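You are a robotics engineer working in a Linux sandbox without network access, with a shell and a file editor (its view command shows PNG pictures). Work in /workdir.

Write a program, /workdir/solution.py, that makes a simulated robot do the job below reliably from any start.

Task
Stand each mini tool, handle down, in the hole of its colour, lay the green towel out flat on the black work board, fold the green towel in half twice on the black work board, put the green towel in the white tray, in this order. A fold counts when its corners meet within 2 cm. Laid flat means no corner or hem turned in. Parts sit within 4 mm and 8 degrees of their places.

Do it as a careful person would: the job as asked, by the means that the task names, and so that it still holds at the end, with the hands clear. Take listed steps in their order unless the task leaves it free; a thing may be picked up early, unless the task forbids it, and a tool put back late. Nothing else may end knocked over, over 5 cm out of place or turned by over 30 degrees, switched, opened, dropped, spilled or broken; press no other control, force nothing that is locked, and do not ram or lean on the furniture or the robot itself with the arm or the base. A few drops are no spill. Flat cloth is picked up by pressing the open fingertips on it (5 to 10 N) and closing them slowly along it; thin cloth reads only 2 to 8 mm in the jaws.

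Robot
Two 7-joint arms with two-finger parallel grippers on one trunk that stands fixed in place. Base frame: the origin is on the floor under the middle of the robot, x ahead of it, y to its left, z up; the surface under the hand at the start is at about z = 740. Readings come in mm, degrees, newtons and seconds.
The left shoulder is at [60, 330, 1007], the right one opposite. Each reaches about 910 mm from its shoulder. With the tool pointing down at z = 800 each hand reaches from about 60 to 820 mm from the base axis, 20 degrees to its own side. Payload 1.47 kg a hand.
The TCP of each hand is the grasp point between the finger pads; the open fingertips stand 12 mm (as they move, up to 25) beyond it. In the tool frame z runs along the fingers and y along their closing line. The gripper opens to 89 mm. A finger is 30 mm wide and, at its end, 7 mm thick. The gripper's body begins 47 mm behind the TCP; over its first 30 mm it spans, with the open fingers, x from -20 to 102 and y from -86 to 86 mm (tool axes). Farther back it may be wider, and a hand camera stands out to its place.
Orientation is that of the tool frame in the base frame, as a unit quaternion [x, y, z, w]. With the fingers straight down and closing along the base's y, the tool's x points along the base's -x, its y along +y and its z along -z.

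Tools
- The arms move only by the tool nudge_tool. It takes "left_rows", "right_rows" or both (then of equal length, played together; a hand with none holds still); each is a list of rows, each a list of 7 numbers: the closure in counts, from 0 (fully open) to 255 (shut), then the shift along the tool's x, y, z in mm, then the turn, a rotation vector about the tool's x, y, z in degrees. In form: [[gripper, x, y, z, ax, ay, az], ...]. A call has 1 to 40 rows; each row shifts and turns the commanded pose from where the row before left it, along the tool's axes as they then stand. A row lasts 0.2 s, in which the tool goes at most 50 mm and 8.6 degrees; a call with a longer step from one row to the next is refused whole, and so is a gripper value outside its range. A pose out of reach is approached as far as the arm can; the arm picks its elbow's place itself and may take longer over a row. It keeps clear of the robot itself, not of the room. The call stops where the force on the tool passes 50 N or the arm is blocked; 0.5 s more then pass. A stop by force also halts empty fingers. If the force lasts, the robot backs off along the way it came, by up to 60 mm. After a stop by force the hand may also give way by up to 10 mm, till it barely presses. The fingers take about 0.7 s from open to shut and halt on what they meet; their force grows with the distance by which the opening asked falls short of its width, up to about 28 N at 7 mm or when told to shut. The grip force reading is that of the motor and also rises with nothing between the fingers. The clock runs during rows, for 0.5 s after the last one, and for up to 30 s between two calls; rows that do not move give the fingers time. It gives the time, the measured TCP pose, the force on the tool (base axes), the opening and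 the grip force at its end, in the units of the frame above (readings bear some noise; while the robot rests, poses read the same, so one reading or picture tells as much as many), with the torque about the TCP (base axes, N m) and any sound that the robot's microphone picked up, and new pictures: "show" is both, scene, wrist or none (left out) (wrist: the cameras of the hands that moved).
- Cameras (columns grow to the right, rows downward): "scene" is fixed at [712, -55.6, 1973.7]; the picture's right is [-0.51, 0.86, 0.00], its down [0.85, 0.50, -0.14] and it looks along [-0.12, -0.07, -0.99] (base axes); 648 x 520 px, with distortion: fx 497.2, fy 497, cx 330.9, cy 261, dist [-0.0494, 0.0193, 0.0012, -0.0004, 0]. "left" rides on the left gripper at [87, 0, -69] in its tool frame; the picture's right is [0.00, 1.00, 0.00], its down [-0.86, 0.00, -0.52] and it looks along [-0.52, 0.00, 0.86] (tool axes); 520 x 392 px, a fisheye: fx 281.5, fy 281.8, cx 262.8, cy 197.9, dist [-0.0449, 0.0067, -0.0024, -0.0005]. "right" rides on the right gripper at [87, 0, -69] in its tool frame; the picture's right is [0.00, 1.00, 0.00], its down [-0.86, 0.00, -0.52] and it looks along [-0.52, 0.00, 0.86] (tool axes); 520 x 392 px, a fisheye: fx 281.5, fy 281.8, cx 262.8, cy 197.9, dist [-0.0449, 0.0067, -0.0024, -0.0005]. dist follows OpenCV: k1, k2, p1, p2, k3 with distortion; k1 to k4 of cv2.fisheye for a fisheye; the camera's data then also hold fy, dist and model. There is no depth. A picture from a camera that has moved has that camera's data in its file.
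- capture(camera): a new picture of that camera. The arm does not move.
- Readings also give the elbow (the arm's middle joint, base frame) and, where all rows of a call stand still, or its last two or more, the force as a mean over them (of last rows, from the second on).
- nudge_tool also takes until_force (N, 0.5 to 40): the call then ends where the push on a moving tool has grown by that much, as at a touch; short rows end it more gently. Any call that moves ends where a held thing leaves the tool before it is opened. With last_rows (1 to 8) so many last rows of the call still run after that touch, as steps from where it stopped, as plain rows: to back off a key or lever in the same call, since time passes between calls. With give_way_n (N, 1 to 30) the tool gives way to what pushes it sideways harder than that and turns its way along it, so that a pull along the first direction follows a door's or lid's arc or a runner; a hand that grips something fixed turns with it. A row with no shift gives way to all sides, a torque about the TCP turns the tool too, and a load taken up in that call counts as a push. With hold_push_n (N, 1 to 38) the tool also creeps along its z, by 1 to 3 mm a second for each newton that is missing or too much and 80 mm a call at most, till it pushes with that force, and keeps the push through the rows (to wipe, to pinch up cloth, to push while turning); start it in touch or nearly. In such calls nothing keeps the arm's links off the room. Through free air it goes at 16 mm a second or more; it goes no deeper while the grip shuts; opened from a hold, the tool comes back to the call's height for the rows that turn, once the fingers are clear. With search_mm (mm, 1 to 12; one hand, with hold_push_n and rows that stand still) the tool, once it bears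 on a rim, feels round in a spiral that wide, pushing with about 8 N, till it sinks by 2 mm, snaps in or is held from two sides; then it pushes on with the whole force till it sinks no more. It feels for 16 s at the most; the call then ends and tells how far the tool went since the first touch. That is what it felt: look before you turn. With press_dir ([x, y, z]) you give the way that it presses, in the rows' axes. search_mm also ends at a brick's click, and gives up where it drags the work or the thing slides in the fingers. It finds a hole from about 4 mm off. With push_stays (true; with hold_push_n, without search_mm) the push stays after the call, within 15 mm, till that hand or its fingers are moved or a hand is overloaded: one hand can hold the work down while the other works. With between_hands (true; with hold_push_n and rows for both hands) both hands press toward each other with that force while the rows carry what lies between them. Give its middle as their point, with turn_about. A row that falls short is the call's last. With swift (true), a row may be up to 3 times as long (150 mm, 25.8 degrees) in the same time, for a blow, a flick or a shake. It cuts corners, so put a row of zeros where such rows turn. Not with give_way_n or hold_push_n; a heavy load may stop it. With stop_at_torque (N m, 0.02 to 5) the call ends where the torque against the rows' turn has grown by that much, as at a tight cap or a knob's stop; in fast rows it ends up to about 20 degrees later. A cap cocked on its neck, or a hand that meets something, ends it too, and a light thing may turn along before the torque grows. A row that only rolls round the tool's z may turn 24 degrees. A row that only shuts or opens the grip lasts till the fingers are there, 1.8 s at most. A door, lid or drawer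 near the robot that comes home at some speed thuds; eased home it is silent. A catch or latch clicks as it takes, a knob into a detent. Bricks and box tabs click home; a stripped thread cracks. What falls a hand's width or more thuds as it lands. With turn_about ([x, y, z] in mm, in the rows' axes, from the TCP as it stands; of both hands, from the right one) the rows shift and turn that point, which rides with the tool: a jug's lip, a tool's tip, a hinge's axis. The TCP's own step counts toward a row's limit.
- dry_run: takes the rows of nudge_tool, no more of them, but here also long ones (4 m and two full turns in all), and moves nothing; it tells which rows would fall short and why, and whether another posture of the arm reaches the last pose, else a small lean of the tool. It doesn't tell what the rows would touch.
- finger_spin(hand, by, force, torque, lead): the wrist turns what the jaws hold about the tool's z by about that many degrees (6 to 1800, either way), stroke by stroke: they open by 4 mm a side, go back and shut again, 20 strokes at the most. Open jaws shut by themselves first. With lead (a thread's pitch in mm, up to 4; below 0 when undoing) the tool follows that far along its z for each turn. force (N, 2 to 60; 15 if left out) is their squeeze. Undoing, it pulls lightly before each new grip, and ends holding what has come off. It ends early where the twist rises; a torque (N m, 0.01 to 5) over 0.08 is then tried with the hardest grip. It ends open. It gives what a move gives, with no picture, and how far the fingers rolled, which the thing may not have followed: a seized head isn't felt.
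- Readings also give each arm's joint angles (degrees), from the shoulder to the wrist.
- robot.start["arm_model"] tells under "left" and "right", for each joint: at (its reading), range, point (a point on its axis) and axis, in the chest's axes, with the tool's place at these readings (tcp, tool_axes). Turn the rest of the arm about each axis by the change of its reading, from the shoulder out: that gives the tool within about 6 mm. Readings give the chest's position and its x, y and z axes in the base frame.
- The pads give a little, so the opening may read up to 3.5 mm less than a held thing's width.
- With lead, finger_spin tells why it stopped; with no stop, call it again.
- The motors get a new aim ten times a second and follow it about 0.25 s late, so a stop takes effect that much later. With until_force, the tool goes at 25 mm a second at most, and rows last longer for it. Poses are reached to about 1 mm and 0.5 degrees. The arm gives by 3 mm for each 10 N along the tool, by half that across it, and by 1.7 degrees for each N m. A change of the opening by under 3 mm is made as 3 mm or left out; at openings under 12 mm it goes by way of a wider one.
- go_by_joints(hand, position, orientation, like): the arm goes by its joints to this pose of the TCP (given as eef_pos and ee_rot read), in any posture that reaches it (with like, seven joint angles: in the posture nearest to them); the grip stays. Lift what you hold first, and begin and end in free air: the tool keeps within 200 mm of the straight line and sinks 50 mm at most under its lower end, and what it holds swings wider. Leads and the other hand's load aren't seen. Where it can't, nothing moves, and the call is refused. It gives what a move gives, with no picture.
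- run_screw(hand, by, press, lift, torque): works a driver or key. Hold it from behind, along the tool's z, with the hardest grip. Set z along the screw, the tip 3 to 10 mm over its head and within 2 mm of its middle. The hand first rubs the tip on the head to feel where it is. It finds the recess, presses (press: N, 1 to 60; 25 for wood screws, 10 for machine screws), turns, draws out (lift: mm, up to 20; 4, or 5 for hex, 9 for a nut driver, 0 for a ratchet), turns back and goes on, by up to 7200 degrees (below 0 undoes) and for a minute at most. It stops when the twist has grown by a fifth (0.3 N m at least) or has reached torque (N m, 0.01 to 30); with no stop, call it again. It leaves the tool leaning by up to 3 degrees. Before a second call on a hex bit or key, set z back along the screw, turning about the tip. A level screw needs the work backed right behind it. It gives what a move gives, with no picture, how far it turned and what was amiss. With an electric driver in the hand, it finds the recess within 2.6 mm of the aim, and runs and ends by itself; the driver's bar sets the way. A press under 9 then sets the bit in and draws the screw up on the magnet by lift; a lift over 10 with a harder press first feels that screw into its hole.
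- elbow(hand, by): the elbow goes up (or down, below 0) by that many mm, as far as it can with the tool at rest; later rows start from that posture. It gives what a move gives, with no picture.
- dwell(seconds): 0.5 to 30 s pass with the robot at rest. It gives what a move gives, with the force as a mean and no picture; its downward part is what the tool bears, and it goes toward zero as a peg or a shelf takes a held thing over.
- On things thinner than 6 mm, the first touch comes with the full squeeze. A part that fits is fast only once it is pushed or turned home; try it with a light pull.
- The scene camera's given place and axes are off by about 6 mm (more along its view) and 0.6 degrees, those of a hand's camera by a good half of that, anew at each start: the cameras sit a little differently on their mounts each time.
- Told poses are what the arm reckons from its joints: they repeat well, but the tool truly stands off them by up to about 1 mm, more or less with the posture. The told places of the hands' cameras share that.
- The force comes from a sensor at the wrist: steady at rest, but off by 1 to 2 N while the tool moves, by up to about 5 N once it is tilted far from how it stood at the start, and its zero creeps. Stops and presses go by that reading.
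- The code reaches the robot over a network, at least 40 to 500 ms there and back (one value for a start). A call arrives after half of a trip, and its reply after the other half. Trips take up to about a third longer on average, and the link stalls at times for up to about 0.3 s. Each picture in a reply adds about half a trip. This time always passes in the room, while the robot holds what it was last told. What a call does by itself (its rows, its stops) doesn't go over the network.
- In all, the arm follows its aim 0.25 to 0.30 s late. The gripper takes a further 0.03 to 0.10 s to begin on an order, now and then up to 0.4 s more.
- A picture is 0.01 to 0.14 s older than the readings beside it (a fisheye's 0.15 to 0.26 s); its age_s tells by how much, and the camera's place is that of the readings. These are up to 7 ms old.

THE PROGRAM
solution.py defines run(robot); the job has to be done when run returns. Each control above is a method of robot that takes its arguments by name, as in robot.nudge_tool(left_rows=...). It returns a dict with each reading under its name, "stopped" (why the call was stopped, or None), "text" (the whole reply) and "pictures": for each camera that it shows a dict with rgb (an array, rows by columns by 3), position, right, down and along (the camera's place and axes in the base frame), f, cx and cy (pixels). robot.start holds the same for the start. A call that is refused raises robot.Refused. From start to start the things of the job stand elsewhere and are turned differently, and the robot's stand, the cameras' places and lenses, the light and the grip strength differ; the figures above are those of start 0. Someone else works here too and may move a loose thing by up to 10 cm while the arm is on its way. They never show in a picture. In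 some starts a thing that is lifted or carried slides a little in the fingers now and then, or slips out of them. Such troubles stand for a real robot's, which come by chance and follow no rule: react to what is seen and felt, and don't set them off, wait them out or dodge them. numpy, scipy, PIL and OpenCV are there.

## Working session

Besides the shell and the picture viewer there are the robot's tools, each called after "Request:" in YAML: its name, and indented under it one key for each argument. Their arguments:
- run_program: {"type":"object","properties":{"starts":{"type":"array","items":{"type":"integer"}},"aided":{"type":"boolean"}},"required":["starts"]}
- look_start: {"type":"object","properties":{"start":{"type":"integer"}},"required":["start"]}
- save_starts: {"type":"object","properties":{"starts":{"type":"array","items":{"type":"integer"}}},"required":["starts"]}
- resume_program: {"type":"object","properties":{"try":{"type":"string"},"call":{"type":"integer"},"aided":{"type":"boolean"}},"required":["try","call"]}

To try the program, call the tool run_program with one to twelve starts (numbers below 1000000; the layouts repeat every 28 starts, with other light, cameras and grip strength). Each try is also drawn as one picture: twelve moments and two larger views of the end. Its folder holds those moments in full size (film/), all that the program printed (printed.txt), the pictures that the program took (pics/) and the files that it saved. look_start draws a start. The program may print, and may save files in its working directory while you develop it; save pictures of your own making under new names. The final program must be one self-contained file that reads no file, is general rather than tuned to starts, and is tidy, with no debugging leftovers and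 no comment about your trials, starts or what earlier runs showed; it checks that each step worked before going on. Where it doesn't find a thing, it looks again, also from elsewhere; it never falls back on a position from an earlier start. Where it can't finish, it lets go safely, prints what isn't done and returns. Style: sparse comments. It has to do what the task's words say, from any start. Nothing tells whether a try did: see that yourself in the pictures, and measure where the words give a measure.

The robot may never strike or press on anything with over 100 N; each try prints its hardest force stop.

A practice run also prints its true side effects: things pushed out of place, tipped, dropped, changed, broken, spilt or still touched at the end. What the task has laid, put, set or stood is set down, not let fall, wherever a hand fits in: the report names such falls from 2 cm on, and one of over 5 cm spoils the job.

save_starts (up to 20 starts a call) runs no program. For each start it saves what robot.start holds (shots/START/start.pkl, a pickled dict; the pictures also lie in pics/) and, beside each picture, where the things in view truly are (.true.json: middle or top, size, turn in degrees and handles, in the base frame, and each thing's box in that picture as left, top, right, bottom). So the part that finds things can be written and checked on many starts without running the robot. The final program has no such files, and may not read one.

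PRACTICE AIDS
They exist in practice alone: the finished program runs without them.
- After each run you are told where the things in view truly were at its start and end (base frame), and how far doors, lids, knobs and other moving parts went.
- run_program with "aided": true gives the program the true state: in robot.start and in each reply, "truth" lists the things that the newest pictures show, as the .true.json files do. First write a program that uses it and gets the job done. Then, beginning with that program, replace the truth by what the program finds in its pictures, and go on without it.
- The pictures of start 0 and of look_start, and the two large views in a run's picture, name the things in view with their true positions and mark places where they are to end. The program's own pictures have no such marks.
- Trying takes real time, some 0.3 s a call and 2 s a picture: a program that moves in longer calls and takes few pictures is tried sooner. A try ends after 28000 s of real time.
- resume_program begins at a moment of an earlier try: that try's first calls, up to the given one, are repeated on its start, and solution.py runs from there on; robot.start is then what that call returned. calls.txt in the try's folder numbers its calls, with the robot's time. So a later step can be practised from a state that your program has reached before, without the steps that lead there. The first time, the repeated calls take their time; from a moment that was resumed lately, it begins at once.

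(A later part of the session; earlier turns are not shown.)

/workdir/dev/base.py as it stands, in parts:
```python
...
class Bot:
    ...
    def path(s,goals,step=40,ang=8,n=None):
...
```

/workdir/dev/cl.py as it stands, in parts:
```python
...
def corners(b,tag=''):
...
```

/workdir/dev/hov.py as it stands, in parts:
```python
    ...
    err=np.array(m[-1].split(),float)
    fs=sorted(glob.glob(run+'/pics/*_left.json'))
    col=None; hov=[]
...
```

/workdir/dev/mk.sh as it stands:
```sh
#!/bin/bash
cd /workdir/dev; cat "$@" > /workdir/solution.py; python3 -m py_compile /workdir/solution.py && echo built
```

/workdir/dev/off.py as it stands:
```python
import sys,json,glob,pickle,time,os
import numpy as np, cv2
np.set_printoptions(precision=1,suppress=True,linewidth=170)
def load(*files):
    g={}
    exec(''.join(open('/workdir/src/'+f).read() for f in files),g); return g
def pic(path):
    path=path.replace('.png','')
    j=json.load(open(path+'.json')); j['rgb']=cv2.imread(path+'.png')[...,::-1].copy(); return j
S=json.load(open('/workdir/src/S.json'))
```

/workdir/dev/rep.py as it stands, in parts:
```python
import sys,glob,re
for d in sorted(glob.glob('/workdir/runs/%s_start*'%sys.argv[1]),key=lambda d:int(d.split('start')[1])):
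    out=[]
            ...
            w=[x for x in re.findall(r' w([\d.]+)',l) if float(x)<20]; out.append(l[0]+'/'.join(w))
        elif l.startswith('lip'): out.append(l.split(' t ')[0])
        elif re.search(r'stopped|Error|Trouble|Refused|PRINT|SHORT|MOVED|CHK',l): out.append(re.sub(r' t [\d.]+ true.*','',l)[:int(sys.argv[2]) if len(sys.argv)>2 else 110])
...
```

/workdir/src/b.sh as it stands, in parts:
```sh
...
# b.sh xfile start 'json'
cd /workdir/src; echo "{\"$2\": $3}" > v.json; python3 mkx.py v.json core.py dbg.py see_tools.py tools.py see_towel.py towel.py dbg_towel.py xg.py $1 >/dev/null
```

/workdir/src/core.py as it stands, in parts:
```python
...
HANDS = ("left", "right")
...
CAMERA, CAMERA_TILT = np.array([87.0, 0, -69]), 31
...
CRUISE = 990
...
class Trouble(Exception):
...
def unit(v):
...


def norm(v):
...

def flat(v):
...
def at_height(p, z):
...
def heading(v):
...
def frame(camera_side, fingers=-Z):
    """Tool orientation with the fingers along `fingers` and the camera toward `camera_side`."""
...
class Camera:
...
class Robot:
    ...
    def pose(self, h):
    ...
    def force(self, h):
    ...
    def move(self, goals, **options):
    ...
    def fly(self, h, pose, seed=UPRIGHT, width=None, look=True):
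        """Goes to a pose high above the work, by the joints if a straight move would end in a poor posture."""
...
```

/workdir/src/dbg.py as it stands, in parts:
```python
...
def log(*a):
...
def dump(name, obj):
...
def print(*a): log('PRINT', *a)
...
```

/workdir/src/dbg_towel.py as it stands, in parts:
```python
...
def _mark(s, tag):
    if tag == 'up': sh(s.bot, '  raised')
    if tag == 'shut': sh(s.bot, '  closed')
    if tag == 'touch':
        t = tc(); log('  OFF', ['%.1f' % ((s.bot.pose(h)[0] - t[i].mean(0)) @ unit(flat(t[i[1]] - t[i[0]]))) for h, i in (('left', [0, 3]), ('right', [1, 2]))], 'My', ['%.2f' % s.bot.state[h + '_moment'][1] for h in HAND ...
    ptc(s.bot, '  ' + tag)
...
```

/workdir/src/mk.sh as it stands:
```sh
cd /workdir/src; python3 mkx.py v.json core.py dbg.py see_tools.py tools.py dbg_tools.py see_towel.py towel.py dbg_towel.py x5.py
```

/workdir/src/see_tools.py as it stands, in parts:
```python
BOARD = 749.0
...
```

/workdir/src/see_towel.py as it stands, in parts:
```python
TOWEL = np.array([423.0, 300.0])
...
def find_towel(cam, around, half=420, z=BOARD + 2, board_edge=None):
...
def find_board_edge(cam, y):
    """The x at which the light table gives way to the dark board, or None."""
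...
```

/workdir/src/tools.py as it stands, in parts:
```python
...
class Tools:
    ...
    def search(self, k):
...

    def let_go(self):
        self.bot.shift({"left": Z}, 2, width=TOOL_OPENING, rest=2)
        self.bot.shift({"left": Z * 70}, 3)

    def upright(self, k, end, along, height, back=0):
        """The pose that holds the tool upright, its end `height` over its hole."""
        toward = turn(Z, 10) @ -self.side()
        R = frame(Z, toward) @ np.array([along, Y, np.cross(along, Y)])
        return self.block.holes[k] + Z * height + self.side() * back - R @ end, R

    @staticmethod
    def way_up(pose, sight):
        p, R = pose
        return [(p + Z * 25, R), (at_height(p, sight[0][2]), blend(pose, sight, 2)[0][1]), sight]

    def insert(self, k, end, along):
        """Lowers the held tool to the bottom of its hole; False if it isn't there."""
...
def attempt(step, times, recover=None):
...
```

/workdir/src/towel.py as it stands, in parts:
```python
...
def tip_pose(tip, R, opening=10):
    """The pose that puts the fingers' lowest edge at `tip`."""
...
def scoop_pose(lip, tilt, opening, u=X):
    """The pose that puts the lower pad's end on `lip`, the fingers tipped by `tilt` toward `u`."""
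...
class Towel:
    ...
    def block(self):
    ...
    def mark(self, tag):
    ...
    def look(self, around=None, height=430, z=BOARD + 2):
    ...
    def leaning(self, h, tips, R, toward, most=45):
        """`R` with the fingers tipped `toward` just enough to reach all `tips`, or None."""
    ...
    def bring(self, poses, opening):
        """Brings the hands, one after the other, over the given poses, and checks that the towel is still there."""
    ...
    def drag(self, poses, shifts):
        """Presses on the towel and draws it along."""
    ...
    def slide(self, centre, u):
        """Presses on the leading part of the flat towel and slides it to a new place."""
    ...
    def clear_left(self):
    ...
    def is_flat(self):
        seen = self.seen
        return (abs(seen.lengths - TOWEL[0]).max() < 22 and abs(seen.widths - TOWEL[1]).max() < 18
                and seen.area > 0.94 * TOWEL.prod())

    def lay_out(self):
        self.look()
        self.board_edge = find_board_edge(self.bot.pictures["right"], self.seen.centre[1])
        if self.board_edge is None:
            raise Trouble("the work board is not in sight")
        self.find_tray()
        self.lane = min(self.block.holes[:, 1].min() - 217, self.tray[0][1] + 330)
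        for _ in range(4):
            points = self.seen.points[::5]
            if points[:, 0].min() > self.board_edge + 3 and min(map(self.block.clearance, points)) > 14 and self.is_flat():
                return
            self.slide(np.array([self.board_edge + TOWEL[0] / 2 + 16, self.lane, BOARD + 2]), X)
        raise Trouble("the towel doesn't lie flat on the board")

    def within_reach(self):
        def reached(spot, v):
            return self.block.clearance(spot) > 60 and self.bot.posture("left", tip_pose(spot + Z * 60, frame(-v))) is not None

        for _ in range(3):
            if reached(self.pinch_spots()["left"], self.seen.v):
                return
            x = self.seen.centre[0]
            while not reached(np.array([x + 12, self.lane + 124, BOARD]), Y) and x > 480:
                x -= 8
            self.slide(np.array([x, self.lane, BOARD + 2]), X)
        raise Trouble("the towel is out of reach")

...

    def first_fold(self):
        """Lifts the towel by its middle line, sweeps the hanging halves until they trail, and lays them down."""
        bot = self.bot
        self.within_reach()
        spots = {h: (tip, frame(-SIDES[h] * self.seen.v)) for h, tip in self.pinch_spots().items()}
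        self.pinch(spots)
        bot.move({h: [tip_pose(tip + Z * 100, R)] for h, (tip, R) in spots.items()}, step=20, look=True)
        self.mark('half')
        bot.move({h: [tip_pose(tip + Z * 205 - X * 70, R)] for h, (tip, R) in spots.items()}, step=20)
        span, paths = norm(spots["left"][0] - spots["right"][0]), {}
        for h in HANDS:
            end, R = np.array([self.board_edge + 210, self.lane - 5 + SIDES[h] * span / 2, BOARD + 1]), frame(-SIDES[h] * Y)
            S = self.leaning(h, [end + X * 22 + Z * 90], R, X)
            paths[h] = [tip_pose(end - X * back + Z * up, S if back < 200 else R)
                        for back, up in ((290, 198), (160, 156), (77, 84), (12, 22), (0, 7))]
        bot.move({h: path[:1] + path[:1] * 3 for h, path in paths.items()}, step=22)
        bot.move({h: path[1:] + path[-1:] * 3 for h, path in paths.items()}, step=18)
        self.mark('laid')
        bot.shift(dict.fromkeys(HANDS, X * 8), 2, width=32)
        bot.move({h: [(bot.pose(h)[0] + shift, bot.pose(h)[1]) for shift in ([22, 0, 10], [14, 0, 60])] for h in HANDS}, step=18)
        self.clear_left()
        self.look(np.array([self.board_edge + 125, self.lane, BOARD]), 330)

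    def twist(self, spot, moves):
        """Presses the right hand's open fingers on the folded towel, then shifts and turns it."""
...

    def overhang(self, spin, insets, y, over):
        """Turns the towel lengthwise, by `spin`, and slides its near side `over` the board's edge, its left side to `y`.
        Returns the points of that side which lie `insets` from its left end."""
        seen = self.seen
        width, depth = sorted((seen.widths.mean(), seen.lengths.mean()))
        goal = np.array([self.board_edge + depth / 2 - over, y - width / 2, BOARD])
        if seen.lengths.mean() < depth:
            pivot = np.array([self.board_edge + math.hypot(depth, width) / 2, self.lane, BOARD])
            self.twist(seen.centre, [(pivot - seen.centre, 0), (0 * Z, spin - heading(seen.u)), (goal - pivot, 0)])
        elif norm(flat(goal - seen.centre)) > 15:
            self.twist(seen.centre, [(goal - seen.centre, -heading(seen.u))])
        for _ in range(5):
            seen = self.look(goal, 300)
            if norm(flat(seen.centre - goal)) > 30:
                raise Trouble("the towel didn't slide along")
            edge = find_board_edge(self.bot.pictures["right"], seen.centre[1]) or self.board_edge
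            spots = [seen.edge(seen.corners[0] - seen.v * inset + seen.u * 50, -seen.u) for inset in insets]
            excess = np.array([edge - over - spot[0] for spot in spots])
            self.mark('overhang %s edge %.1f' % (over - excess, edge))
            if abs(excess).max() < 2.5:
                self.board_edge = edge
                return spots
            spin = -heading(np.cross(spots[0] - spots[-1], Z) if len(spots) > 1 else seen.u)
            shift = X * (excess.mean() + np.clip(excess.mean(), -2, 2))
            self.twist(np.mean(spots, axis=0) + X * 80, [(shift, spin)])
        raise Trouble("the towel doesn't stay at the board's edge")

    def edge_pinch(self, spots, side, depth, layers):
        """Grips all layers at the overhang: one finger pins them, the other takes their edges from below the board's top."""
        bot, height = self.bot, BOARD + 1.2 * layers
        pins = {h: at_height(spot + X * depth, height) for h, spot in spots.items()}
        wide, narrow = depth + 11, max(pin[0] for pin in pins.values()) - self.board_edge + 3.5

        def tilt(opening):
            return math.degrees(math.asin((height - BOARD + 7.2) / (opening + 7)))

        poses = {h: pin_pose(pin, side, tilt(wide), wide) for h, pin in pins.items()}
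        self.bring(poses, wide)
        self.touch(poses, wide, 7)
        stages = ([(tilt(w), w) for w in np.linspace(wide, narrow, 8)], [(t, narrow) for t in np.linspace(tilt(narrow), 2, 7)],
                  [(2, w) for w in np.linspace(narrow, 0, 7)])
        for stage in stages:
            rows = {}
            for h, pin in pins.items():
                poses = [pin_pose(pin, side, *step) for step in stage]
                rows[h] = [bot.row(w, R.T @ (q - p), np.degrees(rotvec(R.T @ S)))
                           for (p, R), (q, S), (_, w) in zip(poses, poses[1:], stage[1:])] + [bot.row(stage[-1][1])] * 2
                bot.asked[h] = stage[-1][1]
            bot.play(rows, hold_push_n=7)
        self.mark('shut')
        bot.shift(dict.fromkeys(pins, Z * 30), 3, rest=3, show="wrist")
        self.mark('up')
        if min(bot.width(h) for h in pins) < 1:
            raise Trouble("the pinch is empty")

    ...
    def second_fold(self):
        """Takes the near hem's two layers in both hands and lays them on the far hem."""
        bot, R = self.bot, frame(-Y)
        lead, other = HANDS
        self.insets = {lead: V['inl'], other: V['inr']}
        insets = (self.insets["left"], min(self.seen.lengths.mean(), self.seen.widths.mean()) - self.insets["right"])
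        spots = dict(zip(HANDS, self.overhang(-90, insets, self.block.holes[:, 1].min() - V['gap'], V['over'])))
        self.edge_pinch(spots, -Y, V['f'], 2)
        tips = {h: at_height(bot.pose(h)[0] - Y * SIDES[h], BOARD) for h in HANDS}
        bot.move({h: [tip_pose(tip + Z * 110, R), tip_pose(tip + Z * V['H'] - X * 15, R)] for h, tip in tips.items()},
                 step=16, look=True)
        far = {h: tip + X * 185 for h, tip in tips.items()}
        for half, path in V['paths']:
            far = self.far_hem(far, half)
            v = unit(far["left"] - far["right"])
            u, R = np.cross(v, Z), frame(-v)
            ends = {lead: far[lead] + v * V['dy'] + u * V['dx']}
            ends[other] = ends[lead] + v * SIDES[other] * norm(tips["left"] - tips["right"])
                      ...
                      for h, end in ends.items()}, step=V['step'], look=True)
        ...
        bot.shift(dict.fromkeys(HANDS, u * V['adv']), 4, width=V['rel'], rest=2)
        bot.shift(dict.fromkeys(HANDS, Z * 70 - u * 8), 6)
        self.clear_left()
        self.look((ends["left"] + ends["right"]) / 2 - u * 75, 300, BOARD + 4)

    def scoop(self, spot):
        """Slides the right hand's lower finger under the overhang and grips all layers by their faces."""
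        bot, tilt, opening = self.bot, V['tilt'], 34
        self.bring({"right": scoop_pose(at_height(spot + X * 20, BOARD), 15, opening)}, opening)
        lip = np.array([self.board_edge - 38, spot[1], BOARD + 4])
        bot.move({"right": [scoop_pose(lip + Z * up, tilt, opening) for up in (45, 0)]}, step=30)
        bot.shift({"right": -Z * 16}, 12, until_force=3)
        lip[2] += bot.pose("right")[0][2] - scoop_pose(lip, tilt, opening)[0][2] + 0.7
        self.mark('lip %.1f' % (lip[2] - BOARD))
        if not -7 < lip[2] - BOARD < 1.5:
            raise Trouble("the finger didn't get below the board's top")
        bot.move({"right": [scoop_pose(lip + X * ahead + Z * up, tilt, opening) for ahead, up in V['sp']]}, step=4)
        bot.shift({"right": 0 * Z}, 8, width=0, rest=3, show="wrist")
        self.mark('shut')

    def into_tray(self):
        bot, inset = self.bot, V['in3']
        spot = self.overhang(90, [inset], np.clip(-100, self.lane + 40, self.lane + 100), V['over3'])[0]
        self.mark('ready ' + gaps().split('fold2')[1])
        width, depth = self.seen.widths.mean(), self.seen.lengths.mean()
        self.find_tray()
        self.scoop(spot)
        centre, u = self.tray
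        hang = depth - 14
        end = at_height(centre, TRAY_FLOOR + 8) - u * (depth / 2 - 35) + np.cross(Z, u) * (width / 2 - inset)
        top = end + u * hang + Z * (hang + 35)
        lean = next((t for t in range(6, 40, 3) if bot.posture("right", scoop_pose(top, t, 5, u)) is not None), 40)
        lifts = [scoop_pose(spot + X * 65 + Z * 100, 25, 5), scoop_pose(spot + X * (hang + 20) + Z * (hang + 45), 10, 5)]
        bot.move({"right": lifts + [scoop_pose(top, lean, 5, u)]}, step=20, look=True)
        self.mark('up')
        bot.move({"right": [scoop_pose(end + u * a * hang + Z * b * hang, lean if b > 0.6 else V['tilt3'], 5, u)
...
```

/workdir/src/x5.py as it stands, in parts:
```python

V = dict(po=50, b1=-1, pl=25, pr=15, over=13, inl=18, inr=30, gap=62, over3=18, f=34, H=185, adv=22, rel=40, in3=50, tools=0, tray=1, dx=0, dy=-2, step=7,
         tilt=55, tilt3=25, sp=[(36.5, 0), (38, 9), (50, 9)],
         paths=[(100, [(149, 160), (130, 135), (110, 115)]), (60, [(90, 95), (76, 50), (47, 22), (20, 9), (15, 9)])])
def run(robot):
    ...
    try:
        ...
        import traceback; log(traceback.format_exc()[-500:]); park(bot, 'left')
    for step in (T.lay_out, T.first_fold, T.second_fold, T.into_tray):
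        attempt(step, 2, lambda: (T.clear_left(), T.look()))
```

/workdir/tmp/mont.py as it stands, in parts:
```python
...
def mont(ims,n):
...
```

View /workdir/tmp/s.png

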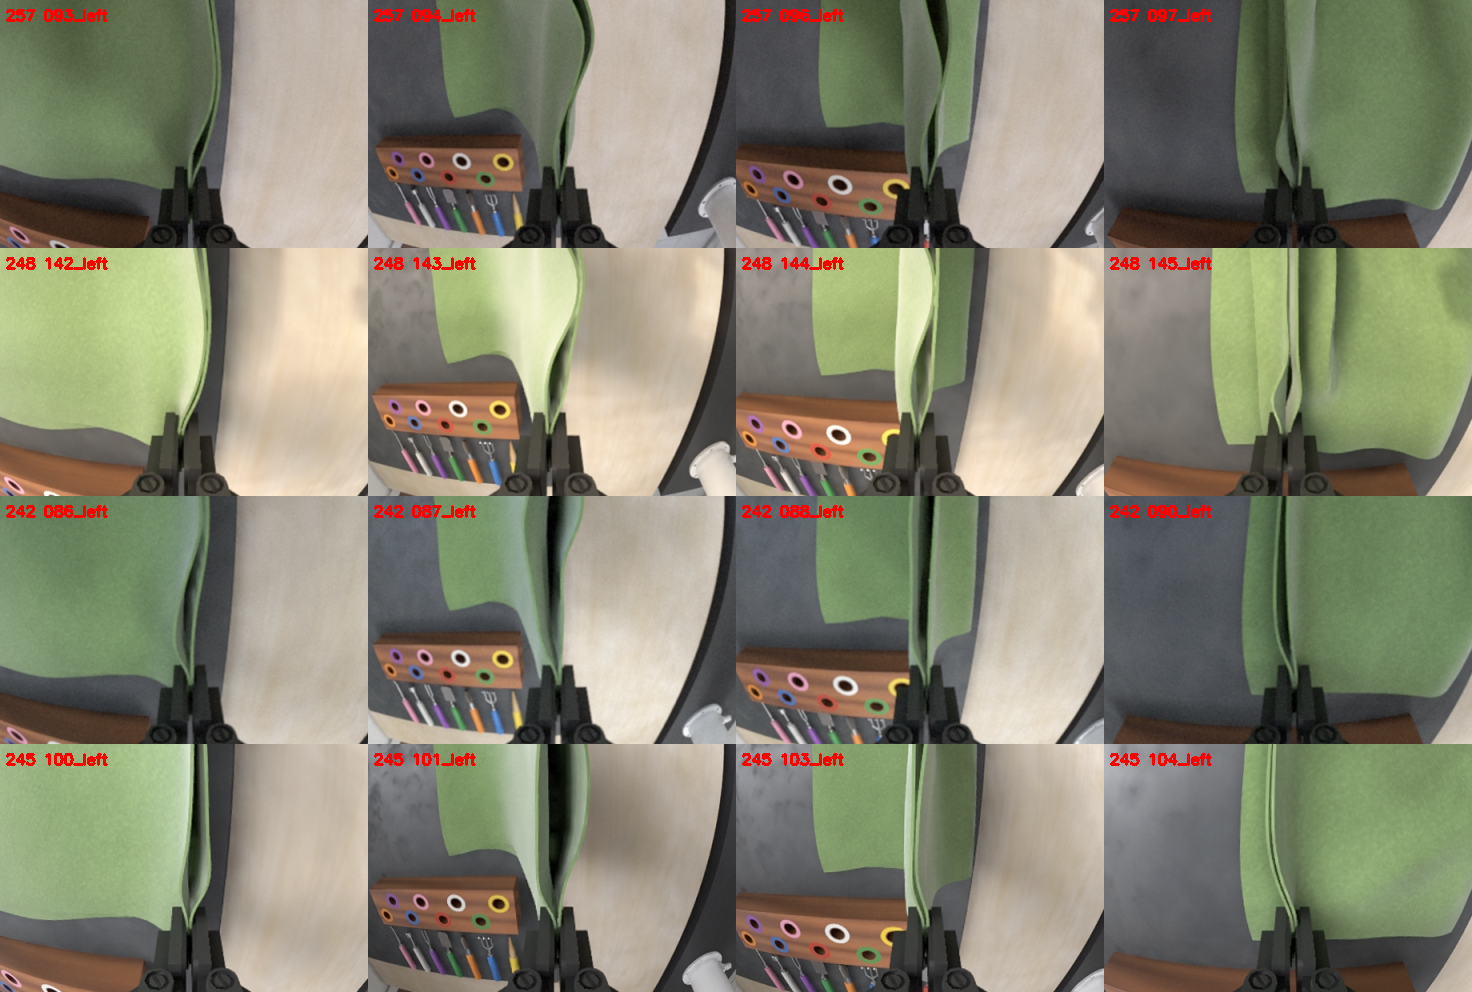

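```bash
cd /workdir; for s in 244 251 242 247 257; do echo $s; sed -n '1,/GAP1/p' runs/044_start$s/log.txt | grep -E "^ +(touch|up|half|laid|OFF|raised)|GAP1" | tail -7 | sed -E 's/ t ([0-9.]+) true/ /; s/F\[[^]]*\]//g; s/ +/ /g; s/, /,/g' | cut -c1-120; done; python3 - <<'E'
import sys,glob,cv2,json,os
sys.path.insert(0,'/workdir/tmp')
from mont import mont
ims=[]
for s in (244,251,242):
    for h in ('left','right'):
        for f in sorted(glob.glob(f'/workdir/runs/044_start{s}/pics/*_{h}.json')):
            g=f.replace(h,'left' if h=='right' else 'right'); j=json.load(open(f))
            if os.path.exists(g) and 930<j['position'][2]<946 and abs(j['along'][2])>.8:
                im=cv2.imread(f[:-4]+'png'); cv2.putText(im,f'{s} '+os.path.basename(f),(5,20),0,.5,(0,0,255),2); ims.append(cv2.resize(im,None,fx=.75,fy=.75)); break
cv2.imwrite('/workdir/tmp/s.png',mont(ims,4)); print(len(ims))
E
```

```text
244
 OFF ['0.9','0.6'] My ['0.14','0.16']
 touch [[463,10,750],[476,-290,752],[860,-305,750],[884,-6,750]]
 raised l p[673. -24.1 792.5] w1.9 g21 | r p[ 668.2 -278.7 791.2] w3.2 g2
 up [[482,18,750],[482,-283,752],[840,-311,750],[873,-13,750]]
 half [[539,21,750],[538,-279,752],[779,-311,750],[814,-13,750]]
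 laid [[464,28,750],[464,-273,752],[483,-295,750],[479,4,750]]
GAP1 fold1 [7,-25] [19,-24] [201. 191.] [321. 297.]
251
 OFF ['-2.0','-1.9'] My ['0.03','0.12']
 touch [[458,59,750],[469,-242,752],[887,-229,750],[875,68,750]]
 raised l p[663.9 37.5 790.8] w2.4 g28 | r p[ 675.2 -219.7 791.6] w2.4 g28
 up [[478,57,750],[494,-244,752],[865,-231,750],[848,68,750]]
 half [[526,59,750],[545,-240,752],[813,-233,750],[791,66,750]]
 laid [[462,63,751],[480,-238,753],[489,-249,750],[468,50,750]]
GAP1 fold1 [6,-12] [10,-10] [210. 209.] [298. 302.]
242
 OFF ['1.1','-0.2'] My ['0.11','0.11']
 touch [[456,10,750],[458,-290,752],[880,-292,750],[878,8,750]]
 raised l p[667.1 -16.2 790.2] w2.4 g28 | r p[ 667.6 -274. 792.5] w2.4 g28
 up [[480,13,750],[477,-287,752],[856,-290,750],[851,10,750]]
 half [[531,12,750],[534,-288,752],[802,-289,750],[799,11,750]]
 laid [[479,16,750],[466,-282,754],[471,-286,750],[490,13,750]]
GAP1 fold1 [12,-3] [5,-3] [206. 212.] [299. 303.]
247
 OFF ['0.8','-1.7'] My ['0.00','0.11']
 touch [[463,10,750],[478,-290,752],[858,-301,750],[884,-3,750]]
 raised l p[672.9 -22.1 789.7] w2.4 g17 | r p[ 665.5 -277.3 792.4] w2.7 g11
 up [[484,12,750],[493,-288,752],[839,-300,750],[861,0,750]]
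 half [[549,16,750],[552,-284,752],[787,-295,750],[806,5,750]]
 laid [[484,21,751],[487,-279,754],[482,-283,750],[478,17,750]]
GAP1 fold1 [-5,-4] [-5,-4] [204. 205.] [298. 296.]
257
 OFF ['-0.3','-0.3'] My ['0.09','0.10']
 touch [[475,111,750],[481,-189,752],[860,-208,750],[888,90,750]]
 raised l p[679.2 74. 792.7] w2.8 g8 | r p[ 670.2 -184.2 792.5] w2.8 g13
 up [[486,107,750],[500,-193,752],[841,-207,750],[866,92,750]]
 half [[539,102,750],[559,-197,752],[784,-205,750],[811,94,750]]
 laid [[457,112,750],[481,-188,754],[480,-187,750],[469,113,750]]
GAP1 fold1 [12,1] [-1,1] [213. 210.] [300. 307.]
6
```

View /workdir/tmp/s.png

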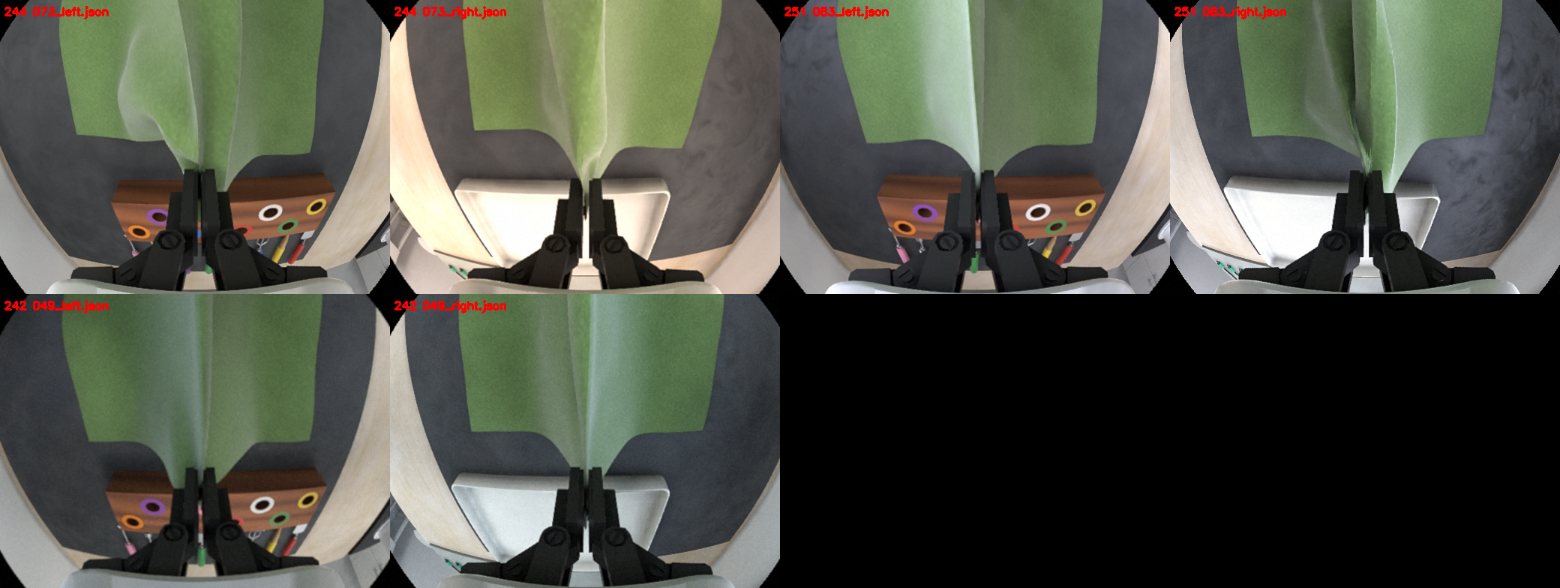

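```bash
cd /workdir; grep -h -A3 SHORT runs/044_start244/log.txt runs/044_start247/log.txt runs/044_start251/log.txt | grep -E "SHORT|TEXT|row|clear|reach" | sed -E 's/array//g; s/ +/ /g' | cut -c1-520; grep -h "TEXT" runs/044*/log.txt | cut -c1-200 | head
```

```text
SHORT {'left': (([400. , 133.1, 990. ]), ([596.6, 17.3, 929.5]), ([ 8.3, 37.2, 33.1, 76.3, -22.2, 74.4, -46.3]))} t: 245.7
SHORT {'left': (([596.6, 17.3, 950. ]), ([596.9, 17.4, 930. ]), ([ 8.3, 37.2, 33.1, 76.2, -22.2, 74.4, -46.4]))} t: 246.6
SHORT {'left': (([400. , 133.6, 990. ]), ([397.6, 121.6, 996.3]), ([ -0.2, -16.6, 29.2, 126.7, 7.6, 68.8, -65. ]))} t: 219.7
SHORT {'right': (([ 783.5, -174.7, 990. ]), ([ 782.2, -175.2, 947.3]), ([ 16.3, 65.2, -18.2, 22.4, 14.9, 84.4, -80.5]))} t: 90.0
   TEXT t 245.7 left hand out of reach, approached as far as the arm can: row 2 (row 2: the arm would meet the other arm; short by 8.0 mm and 0.0 degrees)
   TEXT t 246.6 left hand out of reach, approached as far as the arm can: row 1 (row 1: the arm would meet the other arm; short by 21.0 mm and 0.0 degrees)
   TEXT t 90.0 right hand out of reach, approached as far as the arm can: row 3 (row 3: the arm is stretched; short by 43.0 mm and 0.0 degrees)
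```

```bash
cd /workdir/dev; cat > ev.py <<'E'
from off import *
import re
g=load('core.py','see_tools.py','see_towel.py'); globals().update({k:v for k,v in g.items() if not k.startswith('__')})
SIDES={'left':1,'right':-1}
for d in sorted(glob.glob('/workdir/runs/%s_start*'%sys.argv[1])):
    L=open(d+'/log.txt').read(); G=re.search(r'GAP1 fold1 (\[.*?\] \[.*?\])',L)
    if not G: continue
    for f in sorted(glob.glob(d+'/pics/*_left.json')):
        j=json.load(open(f))
        if os.path.exists(f.replace('left','right')) and 930<j['position'][2]<946 and abs(j['along'][2])>.8: break
    cams={h:Camera(pic(f[:-5].replace('left',h)),2) for h in HANDS}
    tips={}
    for h,c in cams.items():
        R=c.R@np.array([[0,1,0],[-.857,0,-.515],[-.515,0,.857]]); tips[h]=c.pos-R@CAMERA
    v=unit(flat(tips['left']-tips['right'])); u=np.cross(v,Z); out=[]
    for h in HANDS:
        cs=[]
        for end in (-1,1):
            s=find_towel(cams[h],tips[h]+u*end*135-v*SIDES[h]*10,70)
            cs.append(s.points[np.argmax(s.points@(u*end+v*SIDES[h]))]-tips[h])
        out.append('%5.1f %5.1f'%(-(cs[0]+cs[1])@u,(cs[1]-cs[0])@v))
    print(d[-3:],out,G[1])
E
python3 ev.py 044
```

```text
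242 ['  6.9   0.0', '  3.1   1.0'] [12, -3] [5, -3]Traceback (most recent call last):
  File "/workdir/dev/ev.py", line 20, in <module>
    cs.append(s.points[np.argmax(s.points@(u*end+v*SIDES[h]))]-tips[h])
              ^^^^^^^^
AttributeError: 'NoneType' object has no attribute 'points'
```

```bash
cd /workdir/dev; python3 - <<'E'
s=open('ev.py').read()
s=s.replace("930<j['position'][2]<946 and abs(j['along'][2])>.8: break","925<j['position'][2]<950 and abs(j['along'][2])>.8 and f>d+'/pics/%03d'%0 and 'last'!=0 and json.load(open(f.replace('left','right')))['position'][2]<950 and j['position'][0]>560 and abs(j['position'][0]-json.load(open(f.replace('left','right')))['position'][0])<30 and j['along'][1]*json.load(open(f.replace('left','right')))['along'][1]<0: ff=f\n    f=ff")
s=s.replace("cs.append(s.points[np.argmax(s.points@(u*end+v*SIDES[h]))]-tips[h])","cs.append(s.points[np.argmax(s.points@(u*end+v*SIDES[h]))]-tips[h] if s else X*np.nan)")
s=s.replace("print(d[-3:],","print(d[-3:],f[-13:],")
open('ev.py','w').write(s)
E
python3 ev.py 044
```

```text
242 049_left.json ['  6.9   0.0', '  3.1   1.0'] [12, -3] [5, -3]
243 059_left.json ['-11.2  -5.9', ' -2.4  -6.9'] [7, -2] [6, -2]
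244 073_left.json [' -7.4 -32.9', ' 22.5 -29.3'] [7, -25] [19, -24]
245 065_left.json ['  2.2  -1.6', ' -7.1  -2.9'] [6, -5] [4, -5]
247 072_left.json [' -2.5  -5.2', '  3.7  -3.0'] [-5, -4] [-5, -4]
248 109_left.json [' -1.1  -5.1', ' -4.8  -3.7'] [9, -5] [1, -5]
249 059_left.json ['  7.1  -2.1', '  nan   nan'] [10, -1] [3, -2]
250 061_left.json [' -0.1  -1.0', '  0.1  -1.0'] [13, -1] [5, -1]
251 083_left.json ['  5.5  -1.8', ' -0.2   1.0'] [6, -12] [10, -10]
253 050_left.json [' -5.3  -4.9', '  2.2  -4.0'] [7, -7] [9, -4]
257 058_left.json [' 11.9  -1.2', '  6.4   0.6'] [12, 1] [-1, 1]
```

```bash
cd /workdir/src; python3 - <<'E'
s=open('towel.py').read()

a=s.index("        for _ in range(4):\n            points = self.seen.points[::5]"); b=s.index("    def within_reach")
s=s[:a]+'''        self.spread()

    def spread(self):
        """Slides the towel until it lies wholly on the board, and to and fro while it has a ridge."""
        home = np.array([self.board_edge + TOWEL[0] / 2 + 16, self.lane, BOARD + 2])
        for _ in range(6):
            points = self.seen.points[::5]
            if not self.is_flat():
                self.slide(home - X * 100 * (self.seen.centre[0] > home[0] - 45), X)
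            elif points[:, 0].min() < self.board_edge + 3 or min(map(self.block.clearance, points)) < 14:
                self.slide(home, X)
            else:
                return
        raise Trouble("the towel doesn't lie flat on the board")

'''+s[b:]
s=s.replace("abs(seen.lengths - TOWEL[0]).max() < 22","abs(seen.lengths - TOWEL[0]).max() < 19")

s=s.replace('''    def first_fold(self):''','''    def hangs_even(self):
        """Whether the corners of the half-lifted towel lie alike on both sides of the hands."""
        tips = {h: self.bot.pose(h)[0] for h in HANDS}
        v = unit(flat(tips["left"] - tips["right"]))
        u = np.cross(v, Z)
        for h, tip in tips.items():
            ends = {end: find_towel(self.bot.pictures[h], tip + u * end * 125 - v * SIDES[h] * 20, 75) for end in (-1, 1)}
            if all(ends.values()):
                near, far = (seen.points[np.argmax(seen.points @ (u * end + v * SIDES[h]))] - tip for end, seen in ends.items())
                self.mark('CHK %.0f %.0f' % ((near + far) @ u, (far - near) @ v))
                if abs((near + far) @ u) > 26 or abs((far - near) @ v + 3) > 11:
                    return False
        return True

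    def first_fold(self):''')
s=s.replace('''        bot.move({h: [tip_pose(tip + Z * 100, R)] for h, (tip, R) in spots.items()}, step=20, look=True)
        self.mark('half')
''','''        spots = {h: (tip + self.seen.v * SIDES[h] * V['spr1'], R) for h, (tip, R) in spots.items()}
        bot.move({h: [tip_pose(tip + Z * 100, R)] for h, (tip, R) in spots.items()}, step=20, look=True)
        self.mark('half')
        if min(bot.width(h) for h in HANDS) < 1 or not self.hangs_even():
            raise Trouble("the pinch isn't on the towel's middle line")
''')
s=s.replace("bot.pose(h)[0] - Y * SIDES[h], BOARD)","bot.pose(h)[0] + Y * SIDES[h] * V['spr'], BOARD)")
s=s.replace("        bot.shift(dict.fromkeys(HANDS, Z * 70 - u * 8), 6)\n","        bot.shift(dict.fromkeys(HANDS, Z * 70 - u * 8), 6)\n        bot.shift({\"right\": Z * 30 - Y * 90}, 2)\n")

a=s.index('    def overhang'); b=s.index('    def edge_pinch')
s=s[:a]+'''    def to_edge(self, spin, insets, y, over, tolerance):
        """Turns the towel lengthwise, by `spin`, and slides its near side `over` the board's edge, its left side to `y`.
        Returns the points of that side which lie `insets` from its left end."""
        seen = self.seen
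        width, depth = sorted((seen.widths.mean(), seen.lengths.mean()))
        goal = np.array([self.board_edge + depth / 2 - over, y - width / 2, BOARD])
        if seen.lengths.mean() < seen.widths.mean():
            pivot = np.array([self.board_edge + math.hypot(depth, width) / 2, self.lane, BOARD])
            self.twist(seen.centre, [(pivot - seen.centre, 0), (0 * Z, spin - heading(seen.u)), (goal - pivot, 0)])
        elif norm(flat(goal - seen.centre)) > 15:
            self.twist(seen.centre, [(goal - seen.centre, -heading(seen.u))])
        for _ in range(5):
            seen = self.look(goal, 300)
            if norm(flat(seen.centre - goal)) > 35 or seen.lengths.mean() < seen.widths.mean():
                raise Trouble("the towel didn't slide along")
            edge = find_board_edge(self.bot.pictures["right"], seen.centre[1]) or self.board_edge
            spots = [seen.edge(seen.corners[0] - seen.v * inset + seen.u * 50, -seen.u) for inset in insets]
            excess = np.array([edge - over - spot[0] for spot in spots])
            self.mark('overhang %s edge %.1f' % (over - excess, edge))
            if abs(excess).max() < tolerance and abs(heading(seen.u)) < 6:
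                self.board_edge = edge
                return spots
            spin = -heading(np.cross(spots[0] - spots[-1], Z) if len(spots) > 1 else seen.u)
            shift = X * (excess.mean() + np.clip(excess.mean(), -2, 2))
            self.twist(np.mean(spots, axis=0) + X * 80, [(shift, spin)])
        raise Trouble("the towel doesn't stay at the board's edge")

'''+s[b:]
s=s.replace("self.overhang(-90, insets, self.block.holes[:, 1].min() - V['gap'], V['over'])","self.to_edge(-90, insets, self.block.holes[:, 1].min() - V['gap'], V['over'], 2.5)")

a=s.index('    def scoop(self'); b=s.index("        self.mark('ready '")
s=s[:a]+'''    def scoop(self, spot):
        """Sets the right hand's lower finger as a ramp at the board's edge, slides the towel onto it and grips all layers."""
        bot, tilt, opening = self.bot, V['tilt'], 34
        lip = np.array([self.board_edge - 12, spot[1], BOARD + 6])
        bot.fly("right", scoop_pose(at_height(lip + X * 40, CRUISE - 25), 15, opening), width=opening, look=False)
        bot.move({"right": [scoop_pose(lip + Z * up, tilt, opening) for up in (50, 0)]}, step=30)
        for way in (-Z, X):
            bot.shift({"right": way * 18}, 14, until_force=2.5)
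            lip += way * (way @ (bot.pose("right")[0] - scoop_pose(lip, tilt, opening)[0]) - 0.7)
            bot.move({"right": [scoop_pose(lip, tilt, opening)]})
        self.mark('lip %.1f %.1f' % (lip[0] - self.board_edge, lip[2] - BOARD))
        if not -7 < lip[2] - BOARD < 1 or abs(lip[0] - self.board_edge) > 5:
            raise Trouble("the finger didn't find the board's edge")
        tip = spot + X * 125 + Y * 15
        R = self.leaning("left", [tip + Z * 120], frame(-Y), -Y, most=30)
        if R is None:
            raise Trouble("the towel is out of reach")
        poses = {"left": tip_pose(at_height(tip, BOARD + 4), R)}
        self.bring(poses, 8)
        self.drag(poses, {"left": X * (lip[0] - spot[0] - V['push'])})
        self.mark('pushed')
        self.clear_left()
        bot.move({"right": [scoop_pose(lip + X * ahead + Z * up, tilt, opening) for ahead, up in V['sp']]}, step=4)
        bot.shift({"right": 0 * Z}, 8, width=0, rest=3, show="wrist")
        self.mark('shut')

    def into_tray(self):
        bot, inset = self.bot, V['in3']
        spot = self.to_edge(90, [inset], np.clip(-90, self.lane + 40, self.lane + 110), -9, 7)[0]
'''+s[b:]
s=s.replace("lifts = [scoop_pose(spot + X * 65 + Z * 100, 25, 5), scoop_pose(spot + X * (hang + 20) + Z * (hang + 45), 10, 5)]",
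 "start = np.array([self.board_edge, spot[1], BOARD])\n        lifts = [scoop_pose(start + X * 45 + Z * 100, 25, 5), scoop_pose(start + X * hang + Z * (hang + 45), 10, 5)]")
s+='''
    def let_go(self):
        """Lowers what the hands hold, opens them and takes them up."""
        bot = self.bot
        shut = [h for h in HANDS if bot.asked[h] == 0]
        if shut:
            drop = min(bot.pose(h)[0][2] for h in shut) - BOARD - 32
            bot.shift(dict.fromkeys(shut, -Z * drop), int(np.clip(drop / 5, 1, 40)), until_force=5)
            bot.shift(dict.fromkeys(shut, Z), 3, width=45, rest=2)
        low = [h for h in HANDS if bot.pose(h)[0][2] < BOARD + 110]
        if low:
            bot.shift(dict.fromkeys(low, Z * 90), 4)
        self.clear_left()
'''
open('towel.py','w').write(s)
s=open('x5.py').read()
s=s.replace("V = dict(po=50,","V = dict(spr=1, spr1=0, push=24, po=50,").replace("tilt=55, tilt3=25, sp=[(36.5, 0), (38, 9), (50, 9)]","tilt=52, tilt3=25, sp=[(0, 10), (12, 10)]")
a=s.index("    for step in (T.lay_out")
s=s[:a]+'''    attempt(T.lay_out, 2, T.let_go)
    attempt(T.first_fold, 3, lambda: (T.let_go(), T.look(), T.spread()))
    for step in (T.second_fold, T.into_tray):
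        attempt(step, 3, lambda: (T.let_go(), T.look()))
'''
open('x5.py','w').write(s)
s=open('dbg_towel.py').read()
s=s.replace("    if tag == 'shut'","    if tag == 'half' or tag.startswith('far'): log('  TENS', ['%.1f' % s.bot.force(h)[1] for h in HANDS])\n    if tag == 'shut'")
open('dbg_towel.py','w').write(s)
s=open('../dev/rep.py').read()
s=s.replace("        elif l.startswith('lip')","        elif l.startswith('TENS'): out.append('T'+'/'.join(eval(l[5:])))\n        elif l.startswith('lip')")
open('../dev/rep.py','w').write(s)
import json
v={252:{},254:{'po':60,'spr':2},255:{'pl':15,'spr1':1.5},256:{'po':60,'pl':15},258:{'spr':2,'spr1':1.5},259:{'po':60,'spr1':1.5},260:{'pl':15,'spr':2},261:{'po':60,'pl':15,'spr1':1.5,'spr':2},262:{'po':70},264:{'po':60,'spr1':1.5},266:{'pl':15,'spr':2},268:{'po':70,'spr1':1.5}}
json.dump(v,open('v.json','w'))
E
sh mk.sh
```

```text
built [252, 254, 255, 256, 258, 259, 260, 261, 262, 264, 266, 268]
```

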